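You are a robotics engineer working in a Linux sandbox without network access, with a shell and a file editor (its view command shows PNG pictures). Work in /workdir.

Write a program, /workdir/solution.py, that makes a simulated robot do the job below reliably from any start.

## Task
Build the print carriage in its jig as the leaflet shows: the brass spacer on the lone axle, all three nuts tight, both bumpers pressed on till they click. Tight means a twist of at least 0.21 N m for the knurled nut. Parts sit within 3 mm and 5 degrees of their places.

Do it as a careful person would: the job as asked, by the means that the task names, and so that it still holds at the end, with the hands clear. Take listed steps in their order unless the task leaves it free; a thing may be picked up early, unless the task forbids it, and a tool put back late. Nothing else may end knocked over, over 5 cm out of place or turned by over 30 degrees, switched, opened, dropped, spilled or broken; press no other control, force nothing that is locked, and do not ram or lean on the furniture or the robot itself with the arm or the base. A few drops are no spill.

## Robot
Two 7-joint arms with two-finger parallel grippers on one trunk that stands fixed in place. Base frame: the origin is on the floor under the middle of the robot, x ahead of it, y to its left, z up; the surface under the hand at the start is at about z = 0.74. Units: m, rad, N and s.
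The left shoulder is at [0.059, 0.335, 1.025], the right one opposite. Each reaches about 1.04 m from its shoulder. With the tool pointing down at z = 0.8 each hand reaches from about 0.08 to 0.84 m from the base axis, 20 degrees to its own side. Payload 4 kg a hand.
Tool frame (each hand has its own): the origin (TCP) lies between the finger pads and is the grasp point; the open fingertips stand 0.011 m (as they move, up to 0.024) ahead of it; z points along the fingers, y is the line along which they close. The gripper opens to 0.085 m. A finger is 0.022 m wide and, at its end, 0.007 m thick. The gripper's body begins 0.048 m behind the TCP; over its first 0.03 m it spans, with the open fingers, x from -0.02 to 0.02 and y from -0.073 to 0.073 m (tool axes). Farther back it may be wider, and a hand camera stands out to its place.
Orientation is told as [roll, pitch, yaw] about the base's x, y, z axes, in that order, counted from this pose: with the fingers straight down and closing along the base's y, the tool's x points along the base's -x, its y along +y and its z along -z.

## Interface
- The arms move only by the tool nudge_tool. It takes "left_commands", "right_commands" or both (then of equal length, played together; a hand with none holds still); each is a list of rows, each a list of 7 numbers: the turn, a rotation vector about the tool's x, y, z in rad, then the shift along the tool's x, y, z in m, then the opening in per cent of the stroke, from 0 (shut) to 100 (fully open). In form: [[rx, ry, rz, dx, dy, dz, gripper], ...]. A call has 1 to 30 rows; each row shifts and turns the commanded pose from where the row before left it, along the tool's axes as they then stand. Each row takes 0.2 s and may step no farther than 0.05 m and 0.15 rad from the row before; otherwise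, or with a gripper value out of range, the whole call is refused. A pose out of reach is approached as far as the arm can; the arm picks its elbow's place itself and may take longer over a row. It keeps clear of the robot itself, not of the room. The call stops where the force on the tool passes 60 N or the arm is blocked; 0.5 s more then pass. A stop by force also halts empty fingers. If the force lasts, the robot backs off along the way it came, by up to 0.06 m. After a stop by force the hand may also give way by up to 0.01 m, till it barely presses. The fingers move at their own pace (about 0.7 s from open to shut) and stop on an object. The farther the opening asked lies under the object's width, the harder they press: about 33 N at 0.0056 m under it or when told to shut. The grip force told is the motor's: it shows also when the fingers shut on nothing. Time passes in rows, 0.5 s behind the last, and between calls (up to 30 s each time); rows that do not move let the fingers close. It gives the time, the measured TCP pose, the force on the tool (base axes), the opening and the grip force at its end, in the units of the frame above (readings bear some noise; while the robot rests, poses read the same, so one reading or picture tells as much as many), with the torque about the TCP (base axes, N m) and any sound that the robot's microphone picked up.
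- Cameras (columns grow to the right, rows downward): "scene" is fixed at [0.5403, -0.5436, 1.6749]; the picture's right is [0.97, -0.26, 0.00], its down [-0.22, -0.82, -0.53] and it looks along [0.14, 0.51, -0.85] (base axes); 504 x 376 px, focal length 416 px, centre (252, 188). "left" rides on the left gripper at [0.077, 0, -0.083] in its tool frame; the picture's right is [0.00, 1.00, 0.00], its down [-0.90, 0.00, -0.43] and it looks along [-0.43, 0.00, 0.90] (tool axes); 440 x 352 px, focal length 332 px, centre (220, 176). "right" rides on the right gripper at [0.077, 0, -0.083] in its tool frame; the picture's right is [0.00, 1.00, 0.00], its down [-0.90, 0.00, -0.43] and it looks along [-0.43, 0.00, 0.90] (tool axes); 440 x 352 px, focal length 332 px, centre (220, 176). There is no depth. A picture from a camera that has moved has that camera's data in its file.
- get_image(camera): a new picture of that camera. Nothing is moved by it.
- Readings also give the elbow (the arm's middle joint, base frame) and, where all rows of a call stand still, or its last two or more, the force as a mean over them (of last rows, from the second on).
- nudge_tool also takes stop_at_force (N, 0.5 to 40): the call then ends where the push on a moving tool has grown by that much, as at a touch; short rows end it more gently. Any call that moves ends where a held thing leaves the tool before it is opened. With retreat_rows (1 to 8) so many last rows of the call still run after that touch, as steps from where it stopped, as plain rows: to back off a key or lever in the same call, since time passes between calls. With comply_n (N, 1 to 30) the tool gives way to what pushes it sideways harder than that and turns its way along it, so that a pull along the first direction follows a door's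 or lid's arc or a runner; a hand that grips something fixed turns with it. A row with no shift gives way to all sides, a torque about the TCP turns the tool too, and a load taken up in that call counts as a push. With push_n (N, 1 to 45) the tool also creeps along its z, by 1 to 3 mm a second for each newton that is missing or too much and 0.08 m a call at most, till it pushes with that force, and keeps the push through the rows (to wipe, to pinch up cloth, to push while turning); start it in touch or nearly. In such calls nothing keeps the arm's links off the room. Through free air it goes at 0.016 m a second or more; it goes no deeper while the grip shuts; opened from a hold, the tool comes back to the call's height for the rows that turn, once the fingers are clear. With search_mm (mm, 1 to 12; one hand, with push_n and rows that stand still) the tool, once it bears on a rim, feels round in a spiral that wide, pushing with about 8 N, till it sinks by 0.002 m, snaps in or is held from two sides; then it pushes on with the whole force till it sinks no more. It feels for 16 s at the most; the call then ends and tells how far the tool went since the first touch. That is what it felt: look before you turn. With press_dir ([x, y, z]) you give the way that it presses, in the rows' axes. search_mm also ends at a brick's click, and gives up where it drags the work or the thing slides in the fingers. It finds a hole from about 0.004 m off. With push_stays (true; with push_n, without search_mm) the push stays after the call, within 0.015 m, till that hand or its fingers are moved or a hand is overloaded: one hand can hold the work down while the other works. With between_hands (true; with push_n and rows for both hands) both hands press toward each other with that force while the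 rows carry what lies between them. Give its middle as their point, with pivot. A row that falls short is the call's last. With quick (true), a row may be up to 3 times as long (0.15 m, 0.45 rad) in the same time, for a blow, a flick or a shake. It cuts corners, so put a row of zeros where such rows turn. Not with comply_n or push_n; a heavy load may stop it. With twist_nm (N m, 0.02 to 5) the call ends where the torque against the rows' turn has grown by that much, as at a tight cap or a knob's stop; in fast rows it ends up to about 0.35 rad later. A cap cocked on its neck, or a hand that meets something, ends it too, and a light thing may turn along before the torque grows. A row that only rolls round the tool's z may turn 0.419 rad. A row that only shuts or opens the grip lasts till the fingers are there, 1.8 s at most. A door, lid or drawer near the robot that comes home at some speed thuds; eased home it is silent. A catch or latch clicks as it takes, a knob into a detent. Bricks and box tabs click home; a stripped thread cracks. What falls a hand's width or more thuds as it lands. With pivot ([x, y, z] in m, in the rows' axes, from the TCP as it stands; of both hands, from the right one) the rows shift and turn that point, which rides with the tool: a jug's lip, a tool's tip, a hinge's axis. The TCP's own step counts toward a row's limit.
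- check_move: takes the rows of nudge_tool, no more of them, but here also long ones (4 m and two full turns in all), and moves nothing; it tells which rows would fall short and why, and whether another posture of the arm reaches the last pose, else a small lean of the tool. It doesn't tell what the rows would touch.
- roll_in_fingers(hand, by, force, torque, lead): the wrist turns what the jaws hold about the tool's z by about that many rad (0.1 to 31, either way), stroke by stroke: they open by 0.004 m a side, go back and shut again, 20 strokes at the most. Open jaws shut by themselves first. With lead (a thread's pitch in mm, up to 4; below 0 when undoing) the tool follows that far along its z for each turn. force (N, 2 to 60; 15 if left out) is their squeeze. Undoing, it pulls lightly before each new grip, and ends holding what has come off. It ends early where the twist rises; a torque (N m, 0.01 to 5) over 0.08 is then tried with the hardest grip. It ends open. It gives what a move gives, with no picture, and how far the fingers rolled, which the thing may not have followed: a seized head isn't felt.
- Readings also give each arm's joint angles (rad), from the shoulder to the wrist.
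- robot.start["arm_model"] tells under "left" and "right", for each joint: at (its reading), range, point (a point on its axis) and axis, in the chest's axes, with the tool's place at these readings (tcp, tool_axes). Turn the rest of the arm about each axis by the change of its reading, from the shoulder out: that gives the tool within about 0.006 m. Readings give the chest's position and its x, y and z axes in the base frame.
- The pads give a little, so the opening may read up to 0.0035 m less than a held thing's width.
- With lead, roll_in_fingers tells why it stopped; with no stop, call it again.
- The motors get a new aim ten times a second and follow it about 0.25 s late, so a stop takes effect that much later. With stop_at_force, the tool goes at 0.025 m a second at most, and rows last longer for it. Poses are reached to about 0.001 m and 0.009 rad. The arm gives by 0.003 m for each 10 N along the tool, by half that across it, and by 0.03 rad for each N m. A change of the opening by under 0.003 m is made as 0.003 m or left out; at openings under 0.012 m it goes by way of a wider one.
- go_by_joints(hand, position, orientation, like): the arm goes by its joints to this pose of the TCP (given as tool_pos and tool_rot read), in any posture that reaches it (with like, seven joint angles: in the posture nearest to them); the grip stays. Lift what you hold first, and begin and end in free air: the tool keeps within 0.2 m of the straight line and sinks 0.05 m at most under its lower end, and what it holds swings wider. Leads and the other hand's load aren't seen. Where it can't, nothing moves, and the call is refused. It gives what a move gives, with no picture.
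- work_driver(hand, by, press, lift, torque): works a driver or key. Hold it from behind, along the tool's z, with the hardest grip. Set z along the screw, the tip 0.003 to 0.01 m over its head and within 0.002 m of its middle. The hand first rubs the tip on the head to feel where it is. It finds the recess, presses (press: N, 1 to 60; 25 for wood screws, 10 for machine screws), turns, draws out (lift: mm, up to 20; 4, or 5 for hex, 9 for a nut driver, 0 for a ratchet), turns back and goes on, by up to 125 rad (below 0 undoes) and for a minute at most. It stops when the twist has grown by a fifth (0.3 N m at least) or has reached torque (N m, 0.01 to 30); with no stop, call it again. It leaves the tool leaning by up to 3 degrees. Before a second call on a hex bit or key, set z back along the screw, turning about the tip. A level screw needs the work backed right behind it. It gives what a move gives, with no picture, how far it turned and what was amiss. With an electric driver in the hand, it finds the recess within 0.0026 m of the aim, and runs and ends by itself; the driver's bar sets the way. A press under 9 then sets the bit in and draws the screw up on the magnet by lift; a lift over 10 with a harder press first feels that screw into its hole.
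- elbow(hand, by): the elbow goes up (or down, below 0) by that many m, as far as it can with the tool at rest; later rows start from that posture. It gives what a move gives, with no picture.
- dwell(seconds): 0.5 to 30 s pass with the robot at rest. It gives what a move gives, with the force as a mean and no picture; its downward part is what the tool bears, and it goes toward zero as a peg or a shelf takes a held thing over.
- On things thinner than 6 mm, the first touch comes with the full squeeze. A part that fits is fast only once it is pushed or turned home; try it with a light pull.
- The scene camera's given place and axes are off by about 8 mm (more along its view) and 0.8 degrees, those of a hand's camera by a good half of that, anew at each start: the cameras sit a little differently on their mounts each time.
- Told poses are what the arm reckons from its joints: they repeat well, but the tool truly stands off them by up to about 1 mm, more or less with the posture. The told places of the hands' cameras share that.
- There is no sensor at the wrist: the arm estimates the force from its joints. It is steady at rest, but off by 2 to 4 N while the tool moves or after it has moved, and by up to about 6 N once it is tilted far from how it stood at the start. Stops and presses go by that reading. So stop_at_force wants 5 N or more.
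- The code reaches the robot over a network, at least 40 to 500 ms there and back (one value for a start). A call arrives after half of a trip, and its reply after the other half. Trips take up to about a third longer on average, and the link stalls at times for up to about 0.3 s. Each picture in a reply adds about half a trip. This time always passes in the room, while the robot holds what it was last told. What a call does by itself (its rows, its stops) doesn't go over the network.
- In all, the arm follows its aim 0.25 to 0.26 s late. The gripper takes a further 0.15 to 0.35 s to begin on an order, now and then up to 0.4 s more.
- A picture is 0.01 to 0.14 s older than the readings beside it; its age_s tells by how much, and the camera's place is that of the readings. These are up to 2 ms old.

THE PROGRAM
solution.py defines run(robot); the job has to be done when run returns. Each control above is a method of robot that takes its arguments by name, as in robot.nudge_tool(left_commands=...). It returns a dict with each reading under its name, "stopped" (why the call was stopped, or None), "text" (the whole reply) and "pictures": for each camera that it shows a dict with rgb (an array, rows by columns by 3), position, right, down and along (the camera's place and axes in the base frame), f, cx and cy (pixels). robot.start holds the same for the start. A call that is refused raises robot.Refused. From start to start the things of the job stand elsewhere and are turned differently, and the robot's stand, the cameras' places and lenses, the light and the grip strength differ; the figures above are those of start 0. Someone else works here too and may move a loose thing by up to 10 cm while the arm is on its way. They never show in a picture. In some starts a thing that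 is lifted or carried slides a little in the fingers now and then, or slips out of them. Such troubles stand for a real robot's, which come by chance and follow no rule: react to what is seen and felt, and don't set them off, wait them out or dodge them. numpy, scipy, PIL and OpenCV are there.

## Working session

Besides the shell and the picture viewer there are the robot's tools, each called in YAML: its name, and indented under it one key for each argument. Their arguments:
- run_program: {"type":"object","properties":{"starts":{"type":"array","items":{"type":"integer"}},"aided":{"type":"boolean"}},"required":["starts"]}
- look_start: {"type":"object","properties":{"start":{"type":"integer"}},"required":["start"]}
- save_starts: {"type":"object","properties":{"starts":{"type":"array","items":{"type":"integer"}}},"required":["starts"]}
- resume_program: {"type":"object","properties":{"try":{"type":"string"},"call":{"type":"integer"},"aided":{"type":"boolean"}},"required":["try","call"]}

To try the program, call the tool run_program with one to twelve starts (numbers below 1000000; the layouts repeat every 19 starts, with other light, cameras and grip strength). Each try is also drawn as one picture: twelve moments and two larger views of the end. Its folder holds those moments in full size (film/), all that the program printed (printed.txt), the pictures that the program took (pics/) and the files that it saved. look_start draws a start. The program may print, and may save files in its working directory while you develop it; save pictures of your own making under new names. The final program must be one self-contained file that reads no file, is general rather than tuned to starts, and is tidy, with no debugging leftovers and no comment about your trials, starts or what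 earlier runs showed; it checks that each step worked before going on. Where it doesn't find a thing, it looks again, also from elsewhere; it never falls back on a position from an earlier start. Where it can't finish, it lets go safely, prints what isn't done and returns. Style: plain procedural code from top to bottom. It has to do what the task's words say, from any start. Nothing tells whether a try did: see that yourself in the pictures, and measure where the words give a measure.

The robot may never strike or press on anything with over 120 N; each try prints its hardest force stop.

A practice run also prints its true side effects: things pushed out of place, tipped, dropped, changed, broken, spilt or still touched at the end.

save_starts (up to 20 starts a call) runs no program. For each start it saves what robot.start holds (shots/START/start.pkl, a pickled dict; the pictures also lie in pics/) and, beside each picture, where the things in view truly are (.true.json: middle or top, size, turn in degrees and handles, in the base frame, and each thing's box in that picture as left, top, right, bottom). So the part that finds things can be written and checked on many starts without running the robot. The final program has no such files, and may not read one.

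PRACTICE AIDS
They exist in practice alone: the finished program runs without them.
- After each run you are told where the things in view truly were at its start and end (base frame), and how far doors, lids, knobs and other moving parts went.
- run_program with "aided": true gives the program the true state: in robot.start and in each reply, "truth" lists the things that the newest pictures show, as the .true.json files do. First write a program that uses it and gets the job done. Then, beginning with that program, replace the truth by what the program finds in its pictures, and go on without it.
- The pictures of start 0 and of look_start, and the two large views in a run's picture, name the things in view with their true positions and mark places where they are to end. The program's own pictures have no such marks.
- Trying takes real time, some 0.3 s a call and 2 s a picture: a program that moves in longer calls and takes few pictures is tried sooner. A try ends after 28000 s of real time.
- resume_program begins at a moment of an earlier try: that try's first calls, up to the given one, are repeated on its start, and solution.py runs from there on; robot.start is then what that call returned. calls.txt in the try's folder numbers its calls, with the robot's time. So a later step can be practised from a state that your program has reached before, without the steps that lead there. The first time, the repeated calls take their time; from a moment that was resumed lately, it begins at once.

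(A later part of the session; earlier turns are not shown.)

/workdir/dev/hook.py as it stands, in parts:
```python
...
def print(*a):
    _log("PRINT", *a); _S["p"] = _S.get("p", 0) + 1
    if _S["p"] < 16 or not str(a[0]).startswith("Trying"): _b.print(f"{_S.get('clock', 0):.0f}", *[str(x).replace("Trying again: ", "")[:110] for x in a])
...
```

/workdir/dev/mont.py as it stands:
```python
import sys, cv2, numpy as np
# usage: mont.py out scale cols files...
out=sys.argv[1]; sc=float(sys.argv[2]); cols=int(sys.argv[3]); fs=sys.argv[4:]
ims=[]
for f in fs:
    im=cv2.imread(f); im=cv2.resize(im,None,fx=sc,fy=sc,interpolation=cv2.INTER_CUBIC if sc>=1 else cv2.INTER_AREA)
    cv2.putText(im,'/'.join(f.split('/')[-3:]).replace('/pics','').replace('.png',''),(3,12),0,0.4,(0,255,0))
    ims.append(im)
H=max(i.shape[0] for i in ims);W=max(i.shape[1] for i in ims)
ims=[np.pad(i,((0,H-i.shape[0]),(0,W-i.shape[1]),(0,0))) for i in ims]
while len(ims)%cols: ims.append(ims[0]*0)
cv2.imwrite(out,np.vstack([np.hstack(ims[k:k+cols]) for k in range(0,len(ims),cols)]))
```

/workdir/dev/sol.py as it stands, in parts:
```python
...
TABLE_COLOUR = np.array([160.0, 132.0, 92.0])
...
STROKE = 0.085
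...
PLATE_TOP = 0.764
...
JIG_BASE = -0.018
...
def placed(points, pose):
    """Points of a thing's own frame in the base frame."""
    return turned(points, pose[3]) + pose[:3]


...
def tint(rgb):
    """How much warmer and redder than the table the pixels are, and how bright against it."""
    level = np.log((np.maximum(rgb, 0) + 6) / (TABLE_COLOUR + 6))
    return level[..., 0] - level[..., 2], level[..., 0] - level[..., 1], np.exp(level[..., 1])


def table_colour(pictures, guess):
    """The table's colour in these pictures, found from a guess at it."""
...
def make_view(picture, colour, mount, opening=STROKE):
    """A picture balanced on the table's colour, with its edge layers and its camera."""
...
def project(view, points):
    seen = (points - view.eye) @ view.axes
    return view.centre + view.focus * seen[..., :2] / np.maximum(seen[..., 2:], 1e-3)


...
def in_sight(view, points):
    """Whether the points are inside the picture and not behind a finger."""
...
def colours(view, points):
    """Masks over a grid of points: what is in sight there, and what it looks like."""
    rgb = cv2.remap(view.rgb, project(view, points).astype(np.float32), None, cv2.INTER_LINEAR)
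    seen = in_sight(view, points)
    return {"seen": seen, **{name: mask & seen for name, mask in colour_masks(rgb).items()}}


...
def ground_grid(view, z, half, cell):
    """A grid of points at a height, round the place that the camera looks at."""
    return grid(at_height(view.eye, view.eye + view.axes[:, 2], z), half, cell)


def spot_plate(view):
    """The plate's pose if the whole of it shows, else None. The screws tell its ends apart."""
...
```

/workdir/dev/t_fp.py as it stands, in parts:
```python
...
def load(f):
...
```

run_program:
  starts: [100,101,102,103,104,105,106,107]

```text
start 100: the program ran to its end; ended at 1507 s after 482 calls; force stops 0; side effects: none; picture: runs/019_start100/film.png
truly, at the start (base frame, m): round wheel spacer middle [0.281, -0.103, 0.746], turned -55.0 degrees; guide wheel middle [0.638, 0.178, 0.747], turned 7.0 degrees; round wheel spacer middle [0.565, 0.224, 0.746], turned -15.0 degrees; guide wheel middle [0.43, 0.234, 0.747], turned -157.0 degrees; hex wheel spacer middle [0.317, 0.129, 0.746], turned 161.0 degrees; guide wheel middle [0.379, 0.412, 0.747], turned -76.0 degrees; wheel yoke middle [0.356, -0.305, 0.745], turned 14.0 degrees; knurled nut middle [0.638, -0.029, 0.749], turned -104.0 degrees; knurled nut middle [0.327, 0.01, 0.749], turned -50.0 degrees; knurled nut middle [0.381, -0.129, 0.749], turned -135.0 degrees; end bumper middle [0.329, -0.05, 0.75], turned -64.0 degrees; end bumper middle [0.654, -0.082, 0.75], turned -165.0 degrees; carriage plate middle [0.49, 0.03, 0.783], turned -90.0 degrees; cam roller middle [0.827, -0.485, 0.768], turned -115.0 degrees; cam roller middle [0.88, -0.506, 0.768], turned 163.0 degrees; parts bin middle [0.879, -0.5, 0.778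], turned -94.0 degrees
truly, at the end (base frame, m): guide wheel middle [0.524, 0.087, 0.783], turned 12.0 degrees; guide wheel middle [0.523, -0.029, 0.783], turned 174.0 degrees; guide wheel middle [0.454, 0.029, 0.783], turned -122.0 degrees; wheel yoke middle [0.488, 0.03, 0.8], turned -90.0 degrees; knurled nut middle [0.524, -0.029, 0.814], turned -104.0 degrees; knurled nut middle [0.524, 0.087, 0.814], turned -31.0 degrees; knurled nut middle [0.454, 0.03, 0.814], turned 166.0 degrees; end bumper middle [0.454, -0.048, 0.774], turned -49.0 degrees; end bumper middle [0.454, 0.108, 0.774], turned -150.0 degrees; carriage plate middle [0.49, 0.03, 0.783], turned -90.0 degrees; leaflet middle [0.787, -0.041, 0.873], turned -92.0 degrees
277 the wheel is not between the fingers.
1144 the nut is no longer where it was seen.
1196 the right hand was stopped on its way: stopped in row 17 (right hand): the held thing left the tool; the comma
1211 the nut is no longer where it was seen.
1507 The carriage is built.

start 101: the program ran to its end; ended at 1078 s after 319 calls; force stops 0; side effects: none; picture: runs/019_start101/film.png
truly, at the start (base frame, m): round wheel spacer middle [0.39, -0.01, 0.746], turned 37.0 degrees; guide wheel middle [0.581, 0.334, 0.747], turned 163.0 degrees; round wheel spacer middle [0.408, 0.226, 0.746], turned 104.0 degrees; guide wheel middle [0.364, 0.359, 0.747], turned -174.0 degrees; hex wheel spacer middle [0.304, 0.058, 0.746], turned -100.0 degrees; guide wheel middle [0.547, 0.243, 0.747], turned -4.0 degrees; wheel yoke middle [0.469, -0.395, 0.745], turned 156.0 degrees; knurled nut middle [0.32, -0.003, 0.749], turned 103.0 degrees; knurled nut middle [0.345, -0.088, 0.749], turned -144.0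 degrees; knurled nut middle [0.394, -0.212, 0.749], turned -166.0 degrees; end bumper middle [0.643, -0.371, 0.75], turned 169.0 degrees; end bumper middle [0.295, -0.151, 0.75], turned 138.0 degrees; carriage plate middle [0.49, -0.02, 0.783], turned -90.0 degrees; cam roller middle [0.828, -0.535, 0.768], turned -115.0 degrees; leaflet middle [0.829, 0.057, 0.873], turned -101.0 degrees
truly, at the end (base frame, m): guide wheel middle [0.524, 0.038, 0.783], turned 121.0 degrees; guide wheel middle [0.524, -0.078, 0.783], turned 137.0 degrees; guide wheel middle [0.454, -0.02, 0.783], turned -37.0 degrees; wheel yoke middle [0.487, -0.021, 0.8], turned -90.0 degrees; knurled nut middle [0.524, 0.038, 0.814], turned 38.0 degrees; knurled nut middle [0.454, -0.02, 0.814], turned -166.0 degrees; knurled nut middle [0.524, -0.078, 0.814], turned 178.0 degrees; end bumper middle [0.454, -0.098, 0.774], turned -162.0 degrees; end bumper middle [0.454, 0.058, 0.774], turned -32.0 degrees; carriage plate middle [0.49, -0.02, 0.783], turned -90.0 degrees; leaflet middle [0.829, 0.057, 0.873], turned -101.0 degrees
1078 The carriage is built.

start 102: the program ran to its end; ended at 1271 s after 400 calls; force stops 0; side effects: none; picture: runs/019_start102/film.png
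truly, at the start (base frame, m): round wheel spacer middle [0.602, 0.258, 0.746], turned 132.0 degrees; guide wheel middle [0.404, -0.213, 0.747], turned 169.0 degrees; round wheel spacer middle [0.374, 0.113, 0.746], turned 136.0 degrees; guide wheel middle [0.406, 0.011, 0.747], turned 2.0 degrees; hex wheel spacer middle [0.416, 0.171, 0.746], turned 19.0 degrees; guide wheel middle [0.544, 0.159, 0.747], turned -153.0 degrees; wheel yoke middle [0.483, -0.4, 0.745], turned -134.0 degrees; knurled nut middle [0.38, -0.086, 0.749], turned -49.0 degrees; knurled nut middle [0.504, -0.276, 0.749], turned 29.0 degrees; knurled nut middle [0.741, -0.241, 0.749], turned -143.0 degrees; end bumper middle [0.339, -0.225, 0.75], turned 137.0 degrees; end bumper middle [0.322, -0.343, 0.75], turned 81.0 degrees; carriage plate middle [0.54, -0.07, 0.783], turned -90.0 degrees
truly, at the end (base frame, m): guide wheel middle [0.574, -0.128, 0.783], turned 174.0 degrees; guide wheel middle [0.504, -0.07, 0.783], turned -10.0 degrees; hex wheel spacer middle [0.505, -0.07, 0.77], turned -28.0 degrees; guide wheel middle [0.574, -0.011, 0.783], turned -166.0 degrees; wheel yoke middle [0.539, -0.07, 0.8], turned -90.0 degrees; knurled nut middle [0.574, -0.128, 0.814], turned -30.0 degrees; knurled nut middle [0.504, -0.07, 0.814], turned 31.0 degrees; knurled nut middle [0.574, -0.012, 0.814], turned -76.0 degrees; end bumper middle [0.504, 0.008, 0.774], turned -28.0 degrees; end bumper middle [0.504, -0.148, 0.774], turned -100.0 degrees; carriage plate middle [0.54, -0.07, 0.783], turned -90.0 degrees; leaflet middle [0.858, 0.058, 0.873], turned -71.0 degrees
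489 the nut does not run down its thread.
544 the nut is no longer where it was seen.
1271 The carriage is built.

start 103: the program ran to its end; ended at 1079 s after 338 calls; force stops 0; side effects: none; picture: runs/019_start103/film.png
truly, at the start (base frame, m): round wheel spacer middle [0.433, 0.492, 0.746], turned 9.0 degrees; guide wheel middle [0.439, 0.063, 0.747], turned -151.0 degrees; round wheel spacer middle [0.584, 0.486, 0.746], turned 89.0 degrees; guide wheel middle [0.621, 0.346, 0.747], turned -7.0 degrees; hex wheel spacer middle [0.469, 0.415, 0.746], turned 155.0 degrees; guide wheel middle [0.623, 0.426, 0.747], turned 39.0 degrees; wheel yoke middle [0.662, -0.225, 0.745], turned 114.0 degrees; knurled nut middle [0.679, -0.064, 0.749], turned -72.0 degrees; knurled nut middle [0.517, -0.32, 0.749], turned -145.0 degrees; knurled nut middle [0.394, -0.147, 0.749], turned 46.0 degrees; end bumper middle [0.491, 0.225, 0.75], turned -3.0 degrees; end bumper middle [0.584, -0.06, 0.75], turned -120.0 degrees; carriage plate middle [0.59, 0.13, 0.783], turned -90.0 degrees
truly, at the end (base frame, m): guide wheel middle [0.624, 0.071, 0.783], turned -139.0 degrees; guide wheel middle [0.624, 0.188, 0.783], turned -11.0 degrees; guide wheel middle [0.555, 0.129, 0.783], turned 2.0 degrees; wheel yoke middle [0.589, 0.13, 0.8], turned -90.0 degrees; knurled nut middle [0.624, 0.188, 0.814], turned -43.0 degrees; knurled nut middle [0.554, 0.13, 0.814], turned -122.0 degrees; knurled nut middle [0.624, 0.072, 0.814], turned -150.0 degrees; end bumper middle [0.554, 0.208, 0.774], turned 12.0 degrees; end bumper middle [0.554, 0.052, 0.774], turned -105.0 degrees; carriage plate middle [0.59, 0.13, 0.783], turned -90.0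 degrees; leaflet middle [0.93, 0.063, 0.873], turned -87.0 degrees
1079 The carriage is built.

start 104: the program ran to its end; ended at 1316 s after 423 calls; force stops 0; side effects: none; picture: runs/019_start104/film.png
truly, at the start (base frame, m): round wheel spacer middle [0.762, 0.27, 0.746], turned 168.0 degrees; guide wheel middle [0.835, 0.182, 0.747], turned 25.0 degrees; round wheel spacer middle [0.668, 0.237, 0.746], turned -84.0 degrees; guide wheel middle [0.581, 0.322, 0.747], turned 132.0 degrees; hex wheel spacer middle [0.56, 0.036, 0.746], turned 106.0 degrees; guide wheel middle [0.545, 0.225, 0.747], turned -102.0 degrees; wheel yoke middle [0.815, -0.2, 0.745], turned 93.0 degrees; knurled nut middle [0.576, -0.109, 0.749], turned 172.0 degrees; knurled nut middle [0.606, -0.158, 0.749], turned -79.0 degrees; knurled nut middle [0.529, -0.248, 0.749], turned -156.0 degrees; end bumper middle [0.543, 0.163, 0.75], turned -154.0 degrees; end bumper middle [0.5, -0.055, 0.75], turned -112.0 degrees; carriage plate middle [0.69, 0.03, 0.783], turned -90.0 degrees
truly, at the end (base frame, m): guide wheel middle [0.725, -0.029, 0.783], turned -5.0 degrees; guide wheel middle [0.725, 0.087, 0.783], turned 117.0 degrees; guide wheel middle [0.654, 0.03, 0.783], turned -146.0 degrees; wheel yoke middle [0.689, 0.03, 0.8], turned -90.0 degrees; knurled nut middle [0.725, 0.088, 0.814], turned 180.0 degrees; knurled nut middle [0.724, -0.028, 0.814], turned -92.0 degrees; knurled nut middle [0.654, 0.03, 0.814], turned -113.0 degrees; end bumper middle [0.655, 0.108, 0.774], turned -154.0 degrees; end bumper middle [0.654, -0.048, 0.774], turned 53.0 degrees; carriage plate middle [0.69, 0.03, 0.783], turned -90.0 degrees; leaflet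 middle [1.039, 0.118, 0.873], turned -101.0 degrees
100 the brass spacer is not between the fingers.
246 the left hand was stopped on its way: stopped in row 7 (left hand): the held thing left the tool; the commande
1316 The carriage is built.

start 105: the program ran to its end; ended at 1152 s after 327 calls; force stops 0; side effects: none; picture: runs/019_start105/film.png
truly, at the start (base frame, m): round wheel spacer middle [0.597, 0.285, 0.746], turned -163.0 degrees; guide wheel middle [0.521, 0.302, 0.747], turned 69.0 degrees; round wheel spacer middle [0.697, 0.187, 0.746], turned 149.0 degrees; guide wheel middle [0.416, 0.273, 0.747], turned -152.0 degrees; hex wheel spacer middle [0.399, 0.16, 0.746], turned -82.0 degrees; guide wheel middle [0.478, 0.417, 0.747], turned -19.0 degrees; wheel yoke middle [0.621, -0.33, 0.745], turned -35.0 degrees; knurled nut middle [0.478, -0.186, 0.749], turned -162.0 degrees; knurled nut middle [0.485, -0.31, 0.749], turned 76.0 degrees; knurled nut middle [0.469, -0.259, 0.749], turned -99.0 degrees; end bumper middle [0.764, -0.171, 0.75], turned 165.0 degrees; end bumper middle [0.464, -0.011, 0.75], turned 162.0 degrees; carriage plate middle [0.59, 0.03, 0.783], turned -90.0 degrees
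truly, at the end (base frame, m): guide wheel middle [0.625, 0.088, 0.783], turned 54.0 degrees; round wheel spacer middle [0.624, -0.027, 0.77], turned 122.0 degrees; guide wheel middle [0.624, -0.027, 0.783], turned 45.0 degrees; guide wheel middle [0.555, 0.03, 0.783], turned -61.0 degrees; wheel yoke middle [0.589, 0.031, 0.8], turned -90.0 degrees; knurled nut middle [0.554, 0.03, 0.814], turned -151.0 degrees; knurled nut middle [0.624, -0.028, 0.814], turned 94.0 degrees; knurled nut middle [0.625, 0.088, 0.814], turned -85.0 degrees; end bumper middle [0.554, -0.048, 0.774], turned -180.0 degrees; end bumper middle [0.555, 0.108, 0.774], turned 177.0 degrees; carriage plate middle [0.59, 0.03, 0.783], turned -90.0 degrees; leaflet middle [0.916, 0.062, 0.873], turned -96.0 degrees
1152 The carriage is built.

start 106: the program ran to its end; ended at 1325 s after 480 calls; force stops 0; side effects: none; picture: runs/019_start106/film.png
truly, at the start (base frame, m): round wheel spacer middle [0.67, 0.36, 0.746], turned -55.0 degrees; guide wheel middle [0.751, 0.458, 0.747], turned 2.0 degrees; round wheel spacer middle [0.578, 0.287, 0.746], turned -19.0 degrees; guide wheel middle [0.507, 0.38, 0.747], turned -123.0 degrees; hex wheel spacer middle [0.509, 0.1, 0.746], turned 112.0 degrees; guide wheel middle [0.524, 0.264, 0.747], turned 98.0 degrees; wheel yoke middle [0.58, -0.178, 0.745], turned -50.0 degrees; knurled nut middle [0.549, -0.324, 0.749], turned -97.0 degrees; knurled nut middle [0.484, 0.044, 0.749], turned -21.0 degrees; knurled nut middle [0.49, -0.025, 0.749], turned 82.0 degrees; end bumper middle [0.719, -0.289, 0.75], turned 100.0 degrees; end bumper middle [0.462, -0.094, 0.75], turned 168.0 degrees; carriage plate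 middle [0.64, 0.08, 0.783], turned -90.0 degrees
truly, at the end (base frame, m): guide wheel middle [0.673, 0.139, 0.783], turned -23.0 degrees; guide wheel middle [0.604, 0.08, 0.783], turned -155.0 degrees; wheel yoke middle [0.638, 0.08, 0.8], turned -90.0 degrees; knurled nut middle [0.604, 0.08, 0.814], turned -25.0 degrees; knurled nut middle [0.674, 0.138, 0.814], turned 90.0 degrees; end bumper middle [0.604, 0.002, 0.774], turned 130.0 degrees; end bumper middle [0.604, 0.158, 0.774], turned 16.0 degrees; carriage plate middle [0.64, 0.08, 0.783], turned -90.0 degrees; leaflet middle [0.913, 0.018, 0.873], turned -108.0 degrees
259 the wheel is not between the fingers.
1228 the left hand fell short of its goal.
1232 the left hand fell short of its goal.
1235 the left hand fell short of its goal.
1238 the left hand fell short of its goal.
1242 the left hand fell short of its goal.
1245 the left hand fell short of its goal.
1249 the left hand fell short of its goal.
1252 the left hand fell short of its goal.
1256 the left hand fell short of its goal.
1259 the left hand fell short of its goal.
1262 the left hand fell short of its goal.
1266 the left hand fell short of its goal.
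1269 the left hand fell short of its goal.
1273 the left hand fell short of its goal.
1325 Giving up: the left hand fell short of its goal.
1325 Not done: nuts

start 107: the program ran to its end; ended at 29 s after 21 calls; force stops 0; side effects: none; picture: runs/019_start107/film.png
truly, at the start (base frame, m): round wheel spacer middle [0.677, 0.335, 0.746], turned 165.0 degrees; guide wheel middle [0.506, -0.065, 0.747], turned 124.0 degrees; round wheel spacer middle [0.749, 0.15, 0.746], turned -134.0 degrees; guide wheel middle [0.609, 0.249, 0.747], turned 78.0 degrees; hex wheel spacer middle [0.535, 0.239, 0.746], turned -77.0 degrees; guide wheel middle [0.769, -0.025, 0.747], turned 170.0 degrees; wheel yoke middle [0.917, -0.264, 0.745], turned -64.0 degrees; knurled nut middle [0.748, -0.197, 0.749], turned -55.0 degrees; knurled nut middle [0.563, -0.349, 0.749], turned -174.0 degrees; knurled nut middle [0.493, -0.303, 0.749], turned 13.0 degrees; end bumper middle [0.594, -0.247, 0.75], turned -51.0 degrees; end bumper middle [0.647, -0.463, 0.75], turned 116.0 degrees; carriage plate middle [0.64, -0.02, 0.783], turned -90.0 degrees
truly, at the end (base frame, m): round wheel spacer middle [0.677, 0.335, 0.746], turned 165.0 degrees; guide wheel middle [0.506, -0.065, 0.747], turned 124.0 degrees; round wheel spacer middle [0.749, 0.15, 0.746], turned -134.0 degrees; guide wheel middle [0.609, 0.249, 0.747], turned 78.0 degrees; hex wheel spacer middle [0.535, 0.239, 0.746], turned -77.0 degrees; guide wheel middle [0.769, -0.025, 0.747], turned 170.0 degrees; wheel yoke middle [0.917, -0.264, 0.745], turned -64.0 degrees; knurled nut middle [0.563, -0.349, 0.749], turned -174.0 degrees; knurled nut middle [0.493, -0.303, 0.749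], turned 13.0 degrees; end bumper middle [0.647, -0.463, 0.75], turned 116.0 degrees
29 Giving up: the carriage plate is nowhere to be seen.
29 Not done: brass spacer, round spacers, wheels, bumpers, yoke, nuts
```

```bash
cd /workdir
echo 106; awk '$1>1150 && $1<1240' runs/019_start106/log.txt | cut -c1-230 | tail -50; echo 107; cut -c1-200 runs/019_start107/log.txt; ls runs/019_start107/pics
```

```text
106
1193.6 #362   . roll_ l 0 {'by': 31, 'torque': 0.38} [0.6742, 0.1379, 0.8362] [-0.006, -0.002, -0.782] F [-0.4, 0.7, -0.2] w 0.0412 fingers rolled: 4.189 strokes: 8
1222.6 #363   . roll_ l 0 {'by': 31, 'torque': 0.38} [0.6742, 0.1379, 0.8363] [-0.003, -0.002, -0.784] F [-0.5, 0.6, -0.3] w 0.0272 fingers rolled: 0.035 strokes: 5 stopped: the arm has no room for the strokes
1223.8 #364   . nudge l 1  [0.6741, 0.1379, 0.8363] [-0.003, -0.002, -0.784] F [-0.4, 0.7, -0.4] w 0.0392
1224.8 #365   . nudge l 4  [0.6741, 0.1393, 0.8485] [-0.003, -0.002, -0.782] F [-0.1, 2.0, -0.8] w 0.0392
1226.5 #366   . nudge l 2  [0.6742, 0.1418, 0.8654] [-0.002, -0.004, -0.765] F [-0.3, 1.3, -0.5] w 0.0851
1227.3 #367   . nudge l 30  [0.6742, 0.1418, 0.8653] [-0.002, -0.002, -0.765] F [-0.2, 1.3, -0.5] w 0.0851
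1228.1 #368   . nudge l 10  [0.6742, 0.1417, 0.8654] [-0.002, -0.004, -0.765] F [-0.3, 1.3, -0.4] w 0.0851
1228.1 #368 PRINT Trying again: the left hand fell short of its goal.
1228.9 #369   . nudge l 1  [0.6742, 0.1417, 0.8654] [-0.002, -0.004, -0.765] F [-0.3, 1.3, -0.6] w 0.0851
1229.9 #370   . nudge l 2  [0.6742, 0.1417, 0.8654] [-0.002, -0.004, -0.765] F [-0.3, 1.2, -0.5] w 0.0851
1230.8 #371   . nudge l 30  [0.6733, 0.1427, 0.8653] [-0.002, -0.004, -0.765] F [-0.6, 0.8, -0.5] w 0.0851
1231.5 #372   . nudge l 4  [0.6733, 0.1427, 0.8653] [-0.002, -0.004, -0.765] F [-0.7, 0.9, -0.6] w 0.0851
1231.5 #372 PRINT Trying again: the left hand fell short of its goal.
1232.4 #373   . nudge l 1  [0.6733, 0.1427, 0.8653] [-0.002, -0.004, -0.765] F [-0.6, 0.9, -0.5] w 0.0851
1233.4 #374   . nudge l 2  [0.6734, 0.1425, 0.8662] [-0.002, -0.004, -0.765] F [-1.3, 0.3, -0.8] w 0.0851
1234.2 #375   . nudge l 30  [0.6734, 0.1427, 0.8661] [-0.002, -0.004, -0.765] F [-1.2, 0.2, -0.7] w 0.0851
1235.0 #376   . nudge l 4  [0.6734, 0.1427, 0.8662] [-0.002, -0.004, -0.765] F [-1.2, 0.2, -0.6] w 0.0851
1235.0 #376 PRINT Trying again: the left hand fell short of its goal.
1235.8 #377   . nudge l 1  [0.6734, 0.1427, 0.8662] [-0.002, -0.004, -0.765] F [-1.2, 0.3, -0.7] w 0.0851
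1236.8 #378   . nudge l 2  [0.6734, 0.1427, 0.8662] [-0.002, -0.004, -0.765] F [-1.2, 0.4, -0.7] w 0.0851
1237.6 #379   . nudge l 30  [0.6726, 0.1449, 0.8652] [-0.002, -0.003, -0.773] F [-0.9, 0.0, -0.7] w 0.0851
1238.4 #380   . nudge l 4  [0.6726, 0.1448, 0.8653] [-0.002, -0.003, -0.773] F [-0.8, 0.0, -0.6] w 0.0851
1238.4 #380 PRINT Trying again: the left hand fell short of its goal.
1239.2 #381   . nudge l 1  [0.6726, 0.1448, 0.8653] [-0.002, -0.003, -0.773] F [-0.8, 0.0, -0.6] w 0.0851
107
   2.2 #1     . go_by l 0  [0.3795, 0.4501, 0.9999] [0.0, 0.0, 0.958] F [0.1, -0.8, -0.5] w 0.0853
   4.5 #2     . go_by r 0  [0.3799, -0.4508, 1.0001] [0.003, 0.004, -0.962] F [-0.1, -1.6, -1.4] w 0.0853
   8.1 #4     . nudge l 12  [0.4193, 0.0501, 1.0801] [0.002, -0.002, -0.36] F [0.7, 0.3, 0.4] w 0.0853
  10.1 #6     . nudge l 5  [0.5396, 0.05, 1.0798] [0.003, 0.002, -0.229] F [-0.5, 0.0, 2.1] w 0.0853
  12.4 #8     . nudge l 7  [0.5399, 0.2509, 1.0805] [0.0, 0.002, 0.136] F [1.3, 0.5, 0.7] w 0.0853
  14.3 #10    . nudge l 5  [0.42, 0.2498, 1.0803] [0.002, 0.0, 0.082] F [1.2, 1.4, -0.2] w 0.0853
  16.9 #12    . nudge l 8  [0.3794, 0.4504, 1.0004] [0.0, -0.002, 0.96] F [-0.7, 0.7, -0.5] w 0.0853
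  19.9 #13    . nudge r 12  [0.4197, -0.0496, 1.0804] [0.003, 0.002, 0.358] F [0.4, -0.5, -1.8] w 0.0853
  21.9 #15    . nudge r 5  [0.5402, -0.0498, 1.0796] [0.0, 0.004, 0.227] F [0.7, -0.4, -0.8] w 0.0853
  24.4 #17    . nudge r 7  [0.54, -0.2508, 1.0808] [0.0, -0.004, -0.138] F [-0.7, -0.9, -1.2] w 0.0853
  26.4 #19    . nudge r 5  [0.4198, -0.2499, 1.0805] [0.0, 0.0, -0.084] F [2.5, 0.3, -0.8] w 0.0853
  28.9 #21    . nudge r 8  [0.38, -0.4505, 1.0004] [-0.002, -0.002, -0.958] F [-0.3, -0.6, 0.2] w 0.0853
  28.9 #21  PRINT Giving up: the carriage plate is nowhere to be seen.
  28.9 #21  PRINT Not done: brass spacer, round spacers, wheels, bumpers, yoke, nuts
000_left.json
000_left.png
000_right.json
000_right.png
000_scene.json
000_scene.png
003_scene.json
003_scene.png
005_left.json
005_left.png
008_left.json
008_left.png
010_left.json
010_left.png
012_left.json
012_left.png
016_right.json
016_right.png
018_right.json
018_right.png
021_right.json
021_right.png
023_right.json
023_right.png
```

```bash
cd /workdir; awk '$1>440 && $1<580' runs/019_start102/log.txt | cut -c1-260 | head -70
```

```text
 441.8 #263   . nudge r 1  [0.7401, -0.2406, 0.7686] [0.0, 0.002, -0.234] F [-0.1, 0.6, 0.5] w 0.0276
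 443.0 #264   . nudge r 3  [0.7406, -0.2403, 0.8046] [0.001, 0.002, -0.234] F [-0.4, 0.0, -1.9] w 0.0276
 446.0 #265   . nudge r 12  [0.5739, -0.1272, 0.855] [0.0, 0.001, 0.005] F [-0.9, -0.7, -0.9] w 0.0276
 447.4 #266   . nudge r 4  [0.5737, -0.1278, 0.847] [0.0, 0.001, 0.005] F [0.0, -0.4, 0.4] w 0.0276
 448.4 #267   . nudge r 2  [0.5738, -0.1277, 0.8472] [0.0, 0.001, 0.005] F [0.0, -0.4, 0.5] w 0.0276
 448.4 #267 BRING_OVER  right [0.5739, -0.1276, 0.8336, 0.0, -0.0, 6.2853] 0.01 -> None [0.0s]
 449.9 #268   . nudge r 8 {'stop_at_force': 7} [0.574, -0.128, 0.8414] [-0.001, 0.001, 0.005] F [0.8, 0.8, 0.3] w 0.0268 stopped in row 5 (right hand): the force on the tool changed by as much as was asked; the commanded pose now lies on the row's line, as far
 489.3 #269   . roll_ r 0 {'by': 31, 'torque': 0.38} [0.573, -0.1291, 0.8396] [-0.004, -0.007, -2.271] F [0.5, 0.1, 1.5] w 0.0 fingers rolled: 8.552 strokes: 3 stopped: the grip shut on nothing
 489.3 #269 PRINT Trying again: the nut does not run down its thread.
 490.5 #270   . nudge r 1  [0.573, -0.1291, 0.8396] [-0.004, -0.007, -2.271] F [0.6, 0.1, 1.6] w 0.012
 491.9 #271   . nudge r 4  [0.5732, -0.1291, 0.8667] [-0.004, -0.007, -2.271] F [0.0, -0.1, -0.8] w 0.012
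 494.9 #272   . nudge r 11  [0.3802, -0.45, 0.9995] [0.002, 0.003, -0.957] F [0.4, 0.3, -1.4] w 0.012
 496.6 #273   . go_by r 0  [0.3805, -0.4505, 0.9994] [0.0, 0.004, -0.958] F [0.0, -0.7, -1.1] w 0.012
 499.6 #274   . nudge r 11  [0.5736, -0.1271, 0.8894] [0.0, -0.103, 0.079] F [-1.0, -0.5, -0.5] w 0.0852
 499.6 #275 STRAYS   nut -> ([0.525, -0.1134, 0.789]) [0.2s]
 501.6 #276   . nudge r 3  [0.5242, -0.1138, 0.8774] [0.0, 0.0, 0.134] F [1.2, 0.7, 0.3] w 0.0852
 505.0 #278   . nudge r 13  [0.5249, -0.1134, 0.8779] [0.005, 0.0, -1.466] F [-0.7, 0.7, -0.4] w 0.0852
 508.4 #280   . nudge r 13  [0.5247, -0.1132, 0.878] [-0.005, 0.0, -3.061] F [0.6, -0.6, 0.6] w 0.0852
 508.4 #281   fit 1 [ 0.5279 -0.1134  0.7785] tilt 90 trust 0.50 []
 508.4 #281 EXAMINE  right nut [0.525, -0.1134, 0.789] -> {kind=nut pose=[0.5255, -0.1103, 0.7646, 2.2202] trust=0.5018 tilt=1.571 waist=[0.5255, -0.1103, 0.7785] axes=arr} [1.6s]
 508.4 #281 WAY_TO_FETCH {kind=nut pose=[0.5255, -0.1103, 0.7646, 2.2202] trust=0.5018 tilt=1.571 waist=[0.5255, -0.1103, 0.7785] axes=arr} arr -> (9.06,right,{kind=nut lean=-0.2 offset=[0.0017, 0.0, 0.0303] turn=0 symmetry=2 span=0.028 slack=0.004 cost=1}) [1
 515.5 #282   . nudge r 18  [0.5264, -0.1115, 0.8664] [0.002, 0.201, -0.918] F [0.7, -0.6, 0.4] w 0.036
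 516.9 #283   . nudge r 4  [0.5262, -0.1116, 0.8295] [0.002, 0.201, -0.92] F [0.7, 1.0, 0.4] w 0.036
 519.5 #284   . nudge r 10 {'stop_at_force': 7} [0.5262, -0.1121, 0.7946] [0.002, 0.201, -0.92] F [0.4, -1.0, 1.5] w 0.036
 520.9 #285   . nudge r 1  [0.5264, -0.1121, 0.7949] [0.002, 0.201, -0.92] F [0.6, -1.0, 1.9] w 0.0276
 522.9 #286   . nudge r 7  [0.526, -0.1117, 0.8573] [0.002, 0.201, -0.92] F [0.9, 1.9, -1.7] w 0.0276
 522.9 #286 RESTING_POSE  right right -> [0.41, -0.15, 0.7703, 0.0, 0.2, -0.8831] [0.0s]
 524.8 #287   . nudge r 6  [0.4106, -0.1503, 0.8221] [0.0, 0.201, -0.885] F [0.3, -1.1, -1.1] w 0.0276
 526.2 #288   . nudge r 4  [0.4101, -0.1502, 0.7858] [-0.002, 0.201, -0.885] F [0.1, -0.4, 1.2] w 0.0276
 528.9 #289   . nudge r 12 {'stop_at_force': 7} [0.4103, -0.1505, 0.7706] [-0.002, 0.201, -0.885] F [1.5, 0.7, 1.7] w 0.0272 stopped in row 11 (right hand): the force on the tool changed by as much as was asked; the commanded pose now lies on the row's line, a
 530.1 #290   . nudge r 1  [0.4104, -0.1505, 0.7706] [-0.002, 0.201, -0.885] F [1.5, 0.6, 2.2] w 0.0392
 532.5 #291   . nudge r 9  [0.4102, -0.1497, 0.8667] [0.0, 0.199, -0.885] F [0.3, -1.6, 0.2] w 0.0392
 532.5 #291 RESCUE  {kind=nut pose=[0.5255, -0.1103, 0.7646, 2.2202] trust=0.5018 tilt=1.571 waist=[0.5255, -0.1103, 0.7785] axes=arr} -> None [1.4s]
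 533.9 #292   . nudge r 1  [0.4102, -0.1498, 0.8667] [0.0, 0.199, -0.885] F [0.3, -1.6, 0.2] w 0.0512
 535.0 #293   . nudge r 2  [0.4102, -0.1498, 0.8667] [0.0, 0.199, -0.885] F [0.3, -1.5, 0.1] w 0.0512
 537.5 #294   . nudge r 9  [0.3804, -0.4505, 0.9999] [-0.003, -0.004, -0.955] F [-0.3, 0.1, 0.2] w 0.0512
 538.4 #295   . go_by r 0  [0.3805, -0.4501, 0.9996] [-0.003, -0.002, -0.955] F [-0.4, 0.0, 0.3] w 0.0512
 538.4 #295 SEARCH  nut 3 -> None [3.5s]
 538.4 #295 PLAN_MOVE  nut ((-0.036,0,0.041),(0.034,0.058,0.041),(0.034,-0.058,0.041)) -> {cost=0.01666 part={kind=nut pose=[0.4087, -0.1484, 0.74, -0.8831] trust=0.5 tilt=None} hand=right grip={kind=nut lean=0 offset=[0.0, 0.0, 0.0287] turn=0.5236 symmetry=24
 540.9 #296   . nudge r 1  [0.3805, -0.4501, 0.9997] [-0.003, -0.002, -0.955] F [-0.4, 0.0, 0.2] w 0.0852
 543.7 #297   . nudge r 10  [0.4086, -0.1476, 0.8481] [0.0, 0.004, 0.162] F [0.4, -0.1, 0.6] w 0.0852
 543.7 #298 PRINT Trying again: the nut is no longer where it was seen.
 545.0 #299   . nudge r 1  [0.4087, -0.148, 0.8483] [0.0, 0.003, 0.161] F [0.5, 0.0, 0.6] w 0.0852
 546.0 #300   . nudge r 2  [0.4087, -0.148, 0.8483] [0.0, 0.003, 0.161] F [0.5, 0.0, 0.6] w 0.0852
 548.7 #301   . nudge r 10  [0.3801, -0.451, 1.0001] [0.007, -0.002, -0.955] F [-0.9, 0.6, -0.3] w 0.0852
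 549.5 #302   . go_by r 0  [0.3801, -0.4503, 0.9997] [0.0, 0.003, -0.96] F [-0.1, 0.1, -0.7] w 0.0852
 552.3 #303   . nudge r 10  [0.4087, -0.1479, 0.8896] [-0.002, -0.098, 0.18] F [0.5, -1.3, 0.1] w 0.0852
 552.3 #304 STRAYS   nut -> ([0.4063, -0.1568, 0.752],[0.5466, -0.0961, 0.789]) [0.2s]
 554.2 #305   . nudge r 3  [0.4064, -0.1571, 0.8406] [-0.002, 0.002, 0.162] F [0.5, -0.5, 1.4] w 0.0852
 557.8 #307   . nudge r 13  [0.4062, -0.1563, 0.8406] [0.003, -0.002, -1.437] F [1.4, -1.1, 1.4] w 0.0852
 561.1 #309   . nudge r 13  [0.4067, -0.1567, 0.8406] [-0.003, 0.0, -3.033] F [0.1, 0.3, -0.5] w 0.0852
 561.1 #310   fit 2 [ 0.4052 -0.1582  0.7537] tilt 96 trust 0.35 []
 561.1 #310 EXAMINE  right nut [0.4063, -0.1568, 0.752] -> {kind=nut pose=[0.4029, -0.155, 0.74, 2.1952] trust=0.3472 tilt=1.676 waist=[0.4029, -0.155, 0.7533] axes=arr} [1.6s]
 561.1 #310 WAY_TO_FETCH {kind=nut pose=[0.4029, -0.155, 0.74, 2.1952] trust=0.3472 tilt=1.676 waist=[0.4029, -0.155, 0.7533] axes=arr} arr -> (0.1528,right,{kind=nut lean=0 offset=[0.0, 0.0, 0.028] turn=0 symmetry=2 span=0.028 slack=0.008 cost=0}) [0.0s]
 566.6 #311   . nudge r 16  [0.4035, -0.1549, 0.8053] [0.002, -0.002, -0.946] F [-0.5, -1.0, 0.0] w 0.0444
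 567.6 #312   . nudge r 2  [0.4027, -0.155, 0.8031] [0.0, -0.002, -0.947] F [-0.5, -0.7, 0.4] w 0.0444
 570.2 #313   . nudge r 10 {'stop_at_force': 7} [0.4029, -0.1549, 0.7681] [0.0, -0.002, -0.947] F [0.5, -1.0, 0.4] w 0.0444
 572.1 #314   . nudge r 1  [0.403, -0.1549, 0.7682] [0.002, -0.002, -0.947] F [0.5, -1.0, 0.5] w 0.0272
 573.8 #315   . nudge r 5  [0.4029, -0.1546, 0.805] [0.002, -0.002, -0.947] F [-0.1, -1.0, -1.3] w 0.0272
 573.8 #315 TIPPING_POSE  right -> [0.39, -0.17, 0.7682, 0.0, -0.0, -1.5486] [0.1s]
 575.6 #316   . nudge r 6  [0.3896, -0.1706, 0.8038] [0.0, 0.002, -1.548] F [0.3, -0.3, -0.9] w 0.0272
 576.8 #317   . nudge r 3  [0.3902, -0.1705, 0.7829] [0.0, 0.002, -1.546] F [-0.2, 0.6, 0.2] w 0.0272
 579.7 #318   . nudge r 12 {'stop_at_force': 7} [0.3901, -0.1703, 0.7679] [0.0, 0.002, -1.546] F [0.2, -0.1, 0.2] w 0.0272 stopped in row 11 (right hand): the force on the tool changed by as much as was asked; the commanded pose now lies on the row's line, as 
```

```bash
cd /workdir; cd runs/019_start107/pics; python3 ../../../dev/mont.py /tmp/m.png 0.9 3 003_scene.png 005_left.png 008_left.png 016_right.png 018_right.png 000_scene.png; cd /workdir; awk '$1>900 && $1<1195' runs/019_start106/log.txt | cut -c1-230 | tail -32; cat runs/019_start106/calls.txt | sed -n 358,366p | cut -c1-200
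```

```text
 906.1 #339   . roll_ l 0 {'by': 31, 'torque': 0.38} [0.6043, 0.0798, 0.8373] [0.005, -0.004, 0.796] F [-0.6, 0.2, -0.5] w 0.0416 fingers rolled: 11.903 strokes: 7 stopped: the twist at the wrist rose to the torque asked for
 907.3 #340   . nudge l 1  [0.6043, 0.0798, 0.8373] [0.005, -0.004, 0.796] F [-0.6, 0.2, -0.5] w 0.0536
 908.7 #341   . nudge l 4  [0.6042, 0.0795, 0.8661] [0.004, -0.004, 0.796] F [-0.6, 0.5, -1.0] w 0.0536
 910.7 #342   . nudge l 7  [0.6037, 0.0803, 0.8848] [0.001, 0.0, -0.026] F [-0.3, 0.5, 0.3] w 0.0851
 910.7 #343 locate nut d(mm) [-0.1, -0.0, 0.0, -0.1] 0.96
 910.7 #343 SEEN_SEATED  left nut (-0.036,0,0.041) -> True [0.0s]
 913.7 #344   . nudge l 11  [0.3785, 0.4494, 1.0013] [0.0, 0.004, 0.963] F [-0.2, 0.9, -0.2] w 0.0851
 914.6 #345   . go_by l 0  [0.3798, 0.4498, 1.0002] [0.002, 0.004, 0.962] F [-0.3, 1.0, -0.2] w 0.0851
 914.6 #345 PLAN_MOVE  nut ((0.034,0.058,0.041)) -> {cost=0.3989 part={kind=nut pose=[0.4898, -0.025, 0.74, -0.0032] trust=1 tilt=None} hand=left grip={kind=nut lean=0 offset=[0.0, 0.0, 0.0287] turn=0.5236 symmetry=24 span=0.028 s
 915.6 #346   . nudge l 1  [0.3798, 0.4498, 1.0003] [0.002, 0.004, 0.962] F [-0.2, 1.1, -0.3] w 0.0851
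 919.0 #347   . nudge l 13  [0.4898, -0.0251, 0.8489] [0.003, 0.0, -0.267] F [0.1, 0.9, 0.0] w 0.0851
 919.0 #348 CONFIRM -> {kind=nut pose=[0.4898, -0.0251, 0.74, -0.421] trust=0.9636 tilt=None} [0.3s]
 920.9 #349   . nudge l 4  [0.4898, -0.0243, 0.7908] [-0.003, 0.002, -0.421] F [-0.3, 0.6, 0.0] w 0.0445
 920.9 #350 locate nut d(mm) [-0.5, 0.1, 0.0, -1.3] 0.95
 922.1 #351   . nudge l 2  [0.4899, -0.0245, 0.7911] [-0.003, 0.0, -0.421] F [-0.3, 0.6, 0.1] w 0.0445
 924.1 #352   . nudge l 7 {'stop_at_force': 7} [0.4888, -0.025, 0.7686] [-0.003, 0.002, -0.421] F [0.3, 1.0, 0.4] w 0.0445
 926.0 #353   . nudge l 1  [0.4888, -0.0251, 0.7687] [-0.003, 0.002, -0.421] F [0.4, 0.9, 0.5] w 0.0272
 927.2 #354   . nudge l 3  [0.4896, -0.0249, 0.8052] [-0.003, 0.002, -0.421] F [0.4, 1.2, -1.6] w 0.0272
 930.0 #355   . nudge l 11  [0.6732, 0.1381, 0.8556] [0.002, -0.002, 0.0] F [0.7, 0.3, 0.2] w 0.0272
 931.5 #356   . nudge l 4  [0.6737, 0.1376, 0.8476] [0.002, -0.002, 0.0] F [0.5, 1.4, -0.2] w 0.0272
 932.5 #357   . nudge l 2  [0.674, 0.1388, 0.8478] [0.002, -0.002, 0.0] F [-0.3, 0.8, -0.2] w 0.0272
 932.5 #357 BRING_OVER  left [0.6736, 0.138, 0.8337, 0.0, -0.0, 6.2841] 0.01 -> None [0.0s]
 934.5 #358   . nudge l 8 {'stop_at_force': 7} [0.6735, 0.1383, 0.8418] [0.004, -0.003, 0.0] F [-0.1, 0.7, 0.6] w 0.0272 stopped in row 7 (left hand): the force on the tool changed by as much as was asked; the commanded pose now l
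 993.8 #359   . roll_ l 0 {'by': 31, 'torque': 0.38} [0.6742, 0.1379, 0.8388] [0.009, -0.007, -0.178] F [0.8, 0.9, 0.0] w 0.0412 fingers rolled: 12.741 strokes: 5
1066.0 #360   . roll_ l 0 {'by': 31, 'torque': 0.38} [0.6749, 0.1383, 0.837] [-0.007, -0.009, -0.178] F [0.1, -0.1, 0.6] w 0.0412 fingers rolled: 15.708 strokes: 6
1126.8 #361   . roll_ l 0 {'by': 31, 'torque': 0.38} [0.6745, 0.1386, 0.8359] [-0.009, 0.003, -0.177] F [0.2, 1.5, -0.6] w 0.0416 fingers rolled: 12.566 strokes: 5
1193.6 #362   . roll_ l 0 {'by': 31, 'torque': 0.38} [0.6742, 0.1379, 0.8362] [-0.006, -0.002, -0.782] F [-0.4, 0.7, -0.2] w 0.0412 fingers rolled: 4.189 strokes: 8
358 934.5 s nudge_tool
359 993.8 s roll_in_fingers
360 1066.0 s roll_in_fingers
361 1126.8 s roll_in_fingers
362 1193.6 s roll_in_fingers
363 1222.6 s roll_in_fingers
364 1223.8 s nudge_tool
365 1224.8 s nudge_tool
366 1226.5 s nudge_tool
```

View /tmp/m.png

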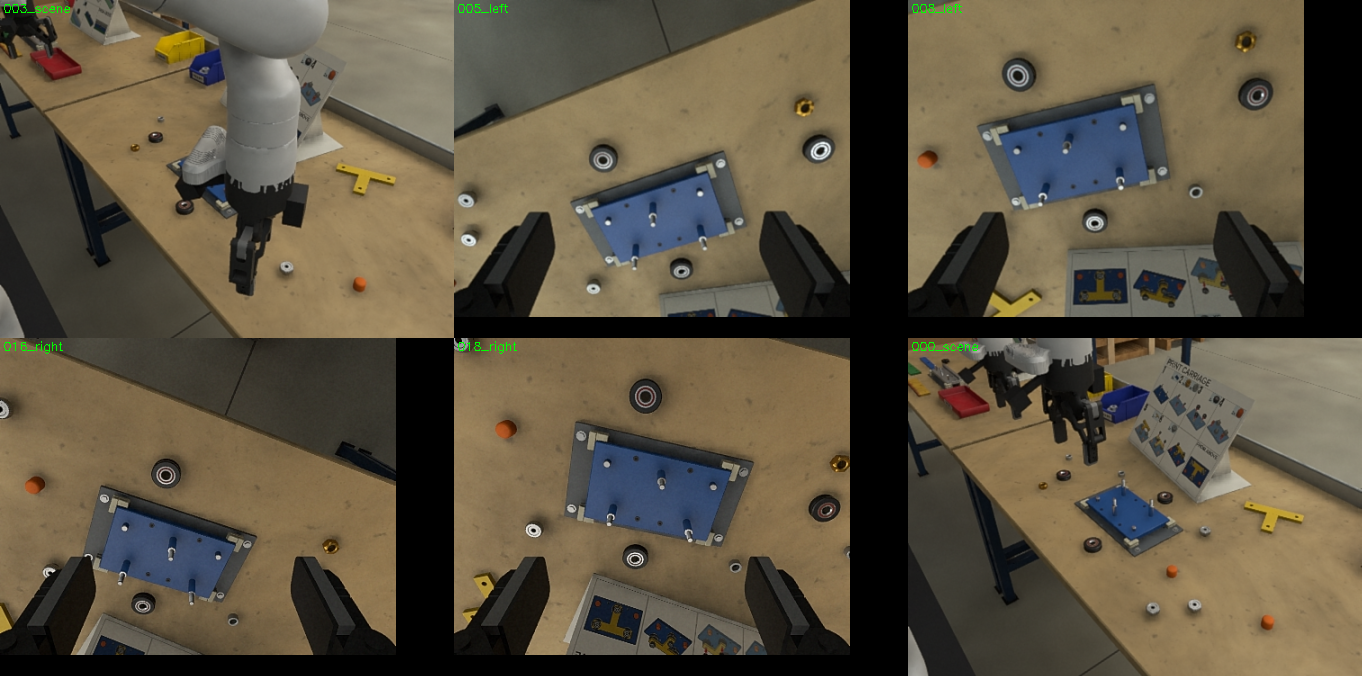

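```bash
cd /workdir; cat > dev/t_pl.py <<'E'
import sys,json; sys.path.insert(0,'dev')
from sol import *
from PIL import Image
def pic(f):
    j=json.load(open(f[:-4]+'.json')); j={**j}; j['rgb']=np.array(Image.open(f).convert('RGB'))
    for k in ('position','right','down','along'): j[k]=np.array(j[k])
    return j
if __name__=='__main__':
  for f in sys.argv[1:]:
    p=pic(f); v=make_view(p,TABLE_COLOUR,np.zeros(6),np.inf if 'scene' in f else STROKE)
    points=ground_grid(v,PLATE_TOP,0.5,0.002)
    blue=ndimage.binary_opening(colours(v,points)['blue'],iterations=2); labels,count=ndimage.label(blue)
    out=[]
    for l in range(1,count+1):
        cells=(points[labels==l][:,:2]*1000).astype(np.float32)
        if len(cells)>1500:
            (x,y),s,a=cv2.minAreaRect(cells); out.append((round(x),round(y),np.round(sorted(s)).tolist(),round(4*len(cells)/np.prod(s),2)))
    print(f,table_colour([p],TABLE_COLOUR),out,spot_plate(v))
E
cat runs/019_start107/pics/005_left.json | head -c 600; echo; python3 dev/t_pl.py runs/019_start107/pics/0{00_scene,05_left,08_left,16_right,18_right}.png
```

```text
{"position": [0.3477, 0.0773, 1.1638], "right": [0.3506, 0.9365, 0.003], "down": [0.8449, -0.3176, 0.4304], "along": [0.404, -0.1483, -0.9027], "f": 332.0, "cx": 220.0, "cy": 176.0, "age_s": 0.024}
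runs/019_start107/pics/000_scene.png [144. 121.  84.] [(650, -13, [128.0, 210.0], np.float64(0.93))] [ 0.65234258 -0.01433458  0.764      -0.00384683]
runs/019_start107/pics/005_left.png [139. 122.  88.] [] None
runs/019_start107/pics/008_left.png [132. 116.  83.] [(613, -16, [70.0, 192.0], np.float64(0.58))] None
runs/019_start107/pics/016_right.png [126. 105.  73.] [] None
runs/019_start107/pics/018_right.png [130. 108.  75.] [(637, -21, [108.0, 192.0], np.float64(0.7))] None
```

```bash
cd /workdir; cat > dev/t_warm.py <<'E'
import sys,json,glob,re,os; sys.path.insert(0,'dev')
from sol import *
from t_pl import pic
np.set_printoptions(suppress=True,precision=2,linewidth=200)
PL={107:(.64,-.02)}
for run in sorted(glob.glob('runs/01[3589]_*')):
    n=int(run.split('start')[1])
    l=[l for l in open(run+'/log.txt') if 'FIND_PLATE' in l]
    c=[l for l in open(run+'/log.txt') if 'CALIBRATE' in l]
    if c: xy=[float(x) for x in re.findall(r'\[([^\]]+)\]',c[0])[1].split(',')[:2]]
    elif n in PL: xy=PL[n]
    else: continue
    jig=np.array([*xy,PLATE_TOP,0]); W=[];G=[]
    for f in sorted(glob.glob(run+'/pics/0[0-5]*.png')):
        if 'scene' in f: continue
        v=make_view(pic(f),TABLE_COLOUR,np.zeros(6))
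        P=placed(np.array([[(x,y,0) for x in np.linspace(-.045,.045,12) for y in np.linspace(-.08,.08,20)]]),jig)
        R=placed(np.array([[(x,y,JIG_BASE) for x in np.linspace(-.03,.03,12) for y in (-.12,.12)]]),jig)
        for Q,out in ((P,W),(R,G)):
            s=in_sight(v,Q)
            if s.mean()>.8:
                w=tint(cv2.remap(v.rgb,project(v,Q).astype(np.float32),None,1))[0][s]; out.append(np.percentile(w,[25,50,75]))
    if W and G: print(run[5:],len(W),'plate med range',np.sort(np.array(W)[:,1])[[0,-1]],'worst75 %.2f'%np.array(W)[:,2].max(),'rim',np.sort(np.array(G)[:,1])[[0,-1]])
E
python3 dev/t_warm.py
```

```text
013_start1 11 plate med range [-1.62 -1.14] worst75 -1.12 rim [-0.54 -0.5 ]
013_start10 13 plate med range [-1.57 -1.05] worst75 -1.02 rim [-0.57 -0.5 ]
013_start11 10 plate med range [-1.6  -1.03] worst75 -1.00 rim [-0.82 -0.49]
013_start14 10 plate med range [-1.57 -1.06] worst75 -1.03 rim [-0.54 -0.5 ]
013_start3 11 plate med range [-1.56 -1.11] worst75 -1.08 rim [-0.8  -0.49]
013_start4 11 plate med range [-1.55 -1.08] worst75 -1.05 rim [-0.56 -0.5 ]
013_start6 11 plate med range [-1.52 -1.15] worst75 -1.12 rim [-0.54 -0.51]
013_start9 12 plate med range [-1.64 -1.07] worst75 -1.05 rim [-0.55 -0.52]
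015_start22 11 plate med range [-1.59 -1.09] worst75 -1.07 rim [-0.55 -0.51]
015_start25 12 plate med range [-1.66 -1.04] worst75 -1.01 rim [-0.99 -0.5 ]
018_start49 11 plate med range [-1.67 -1.12] worst75 -1.09 rim [-0.56 -0.51]
018_start50 10 plate med range [-1.65 -1.25] worst75 -1.19 rim [-0.56 -0.52]
018_start51 11 plate med range [-1.56 -1.15] worst75 -1.13 rim [-0.56 -0.5 ]
018_start52 11 plate med range [-1.58 -1.14] worst75 -1.12 rim [-0.55 -0.5 ]
018_start53 10 plate med range [-1.59 -1.03] worst75 -1.01 rim [-0.6  -0.51]
018_start54 10 plate med range [-1.59 -1.12] worst75 -1.10 rim [-0.53 -0.51]
018_start55 12 plate med range [-1.62 -1.09] worst75 -1.07 rim [-0.57 -0.51]
018_start56 12 plate med range [-1.66 -1.24] worst75 -1.18 rim [-0.56 -0.52]
019_start100 11 plate med range [-1.57 -1.13] worst75 -1.10 rim [-0.54 -0.5 ]
019_start101 11 plate med range [-1.72 -0.97] worst75 -0.95 rim [-0.56 -0.49]
019_start102 11 plate med range [-1.53 -1.14] worst75 -1.10 rim [-0.54 -0.5 ]
019_start103 12 plate med range [-1.64 -1.2 ] worst75 -1.18 rim [-0.97 -0.5 ]
019_start104 12 plate med range [-1.66 -1.15] worst75 -1.12 rim [-0.62 -0.51]
019_start105 11 plate med range [-1.57 -1.11] worst75 -1.08 rim [-0.67 -0.5 ]
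019_start106 11 plate med range [-1.68 -1.24] worst75 -1.21 rim [-0.65 -0.51]
019_start107 4 plate med range [-1.14 -0.98] worst75 -0.96 rim [-0.51 -0.48]
```

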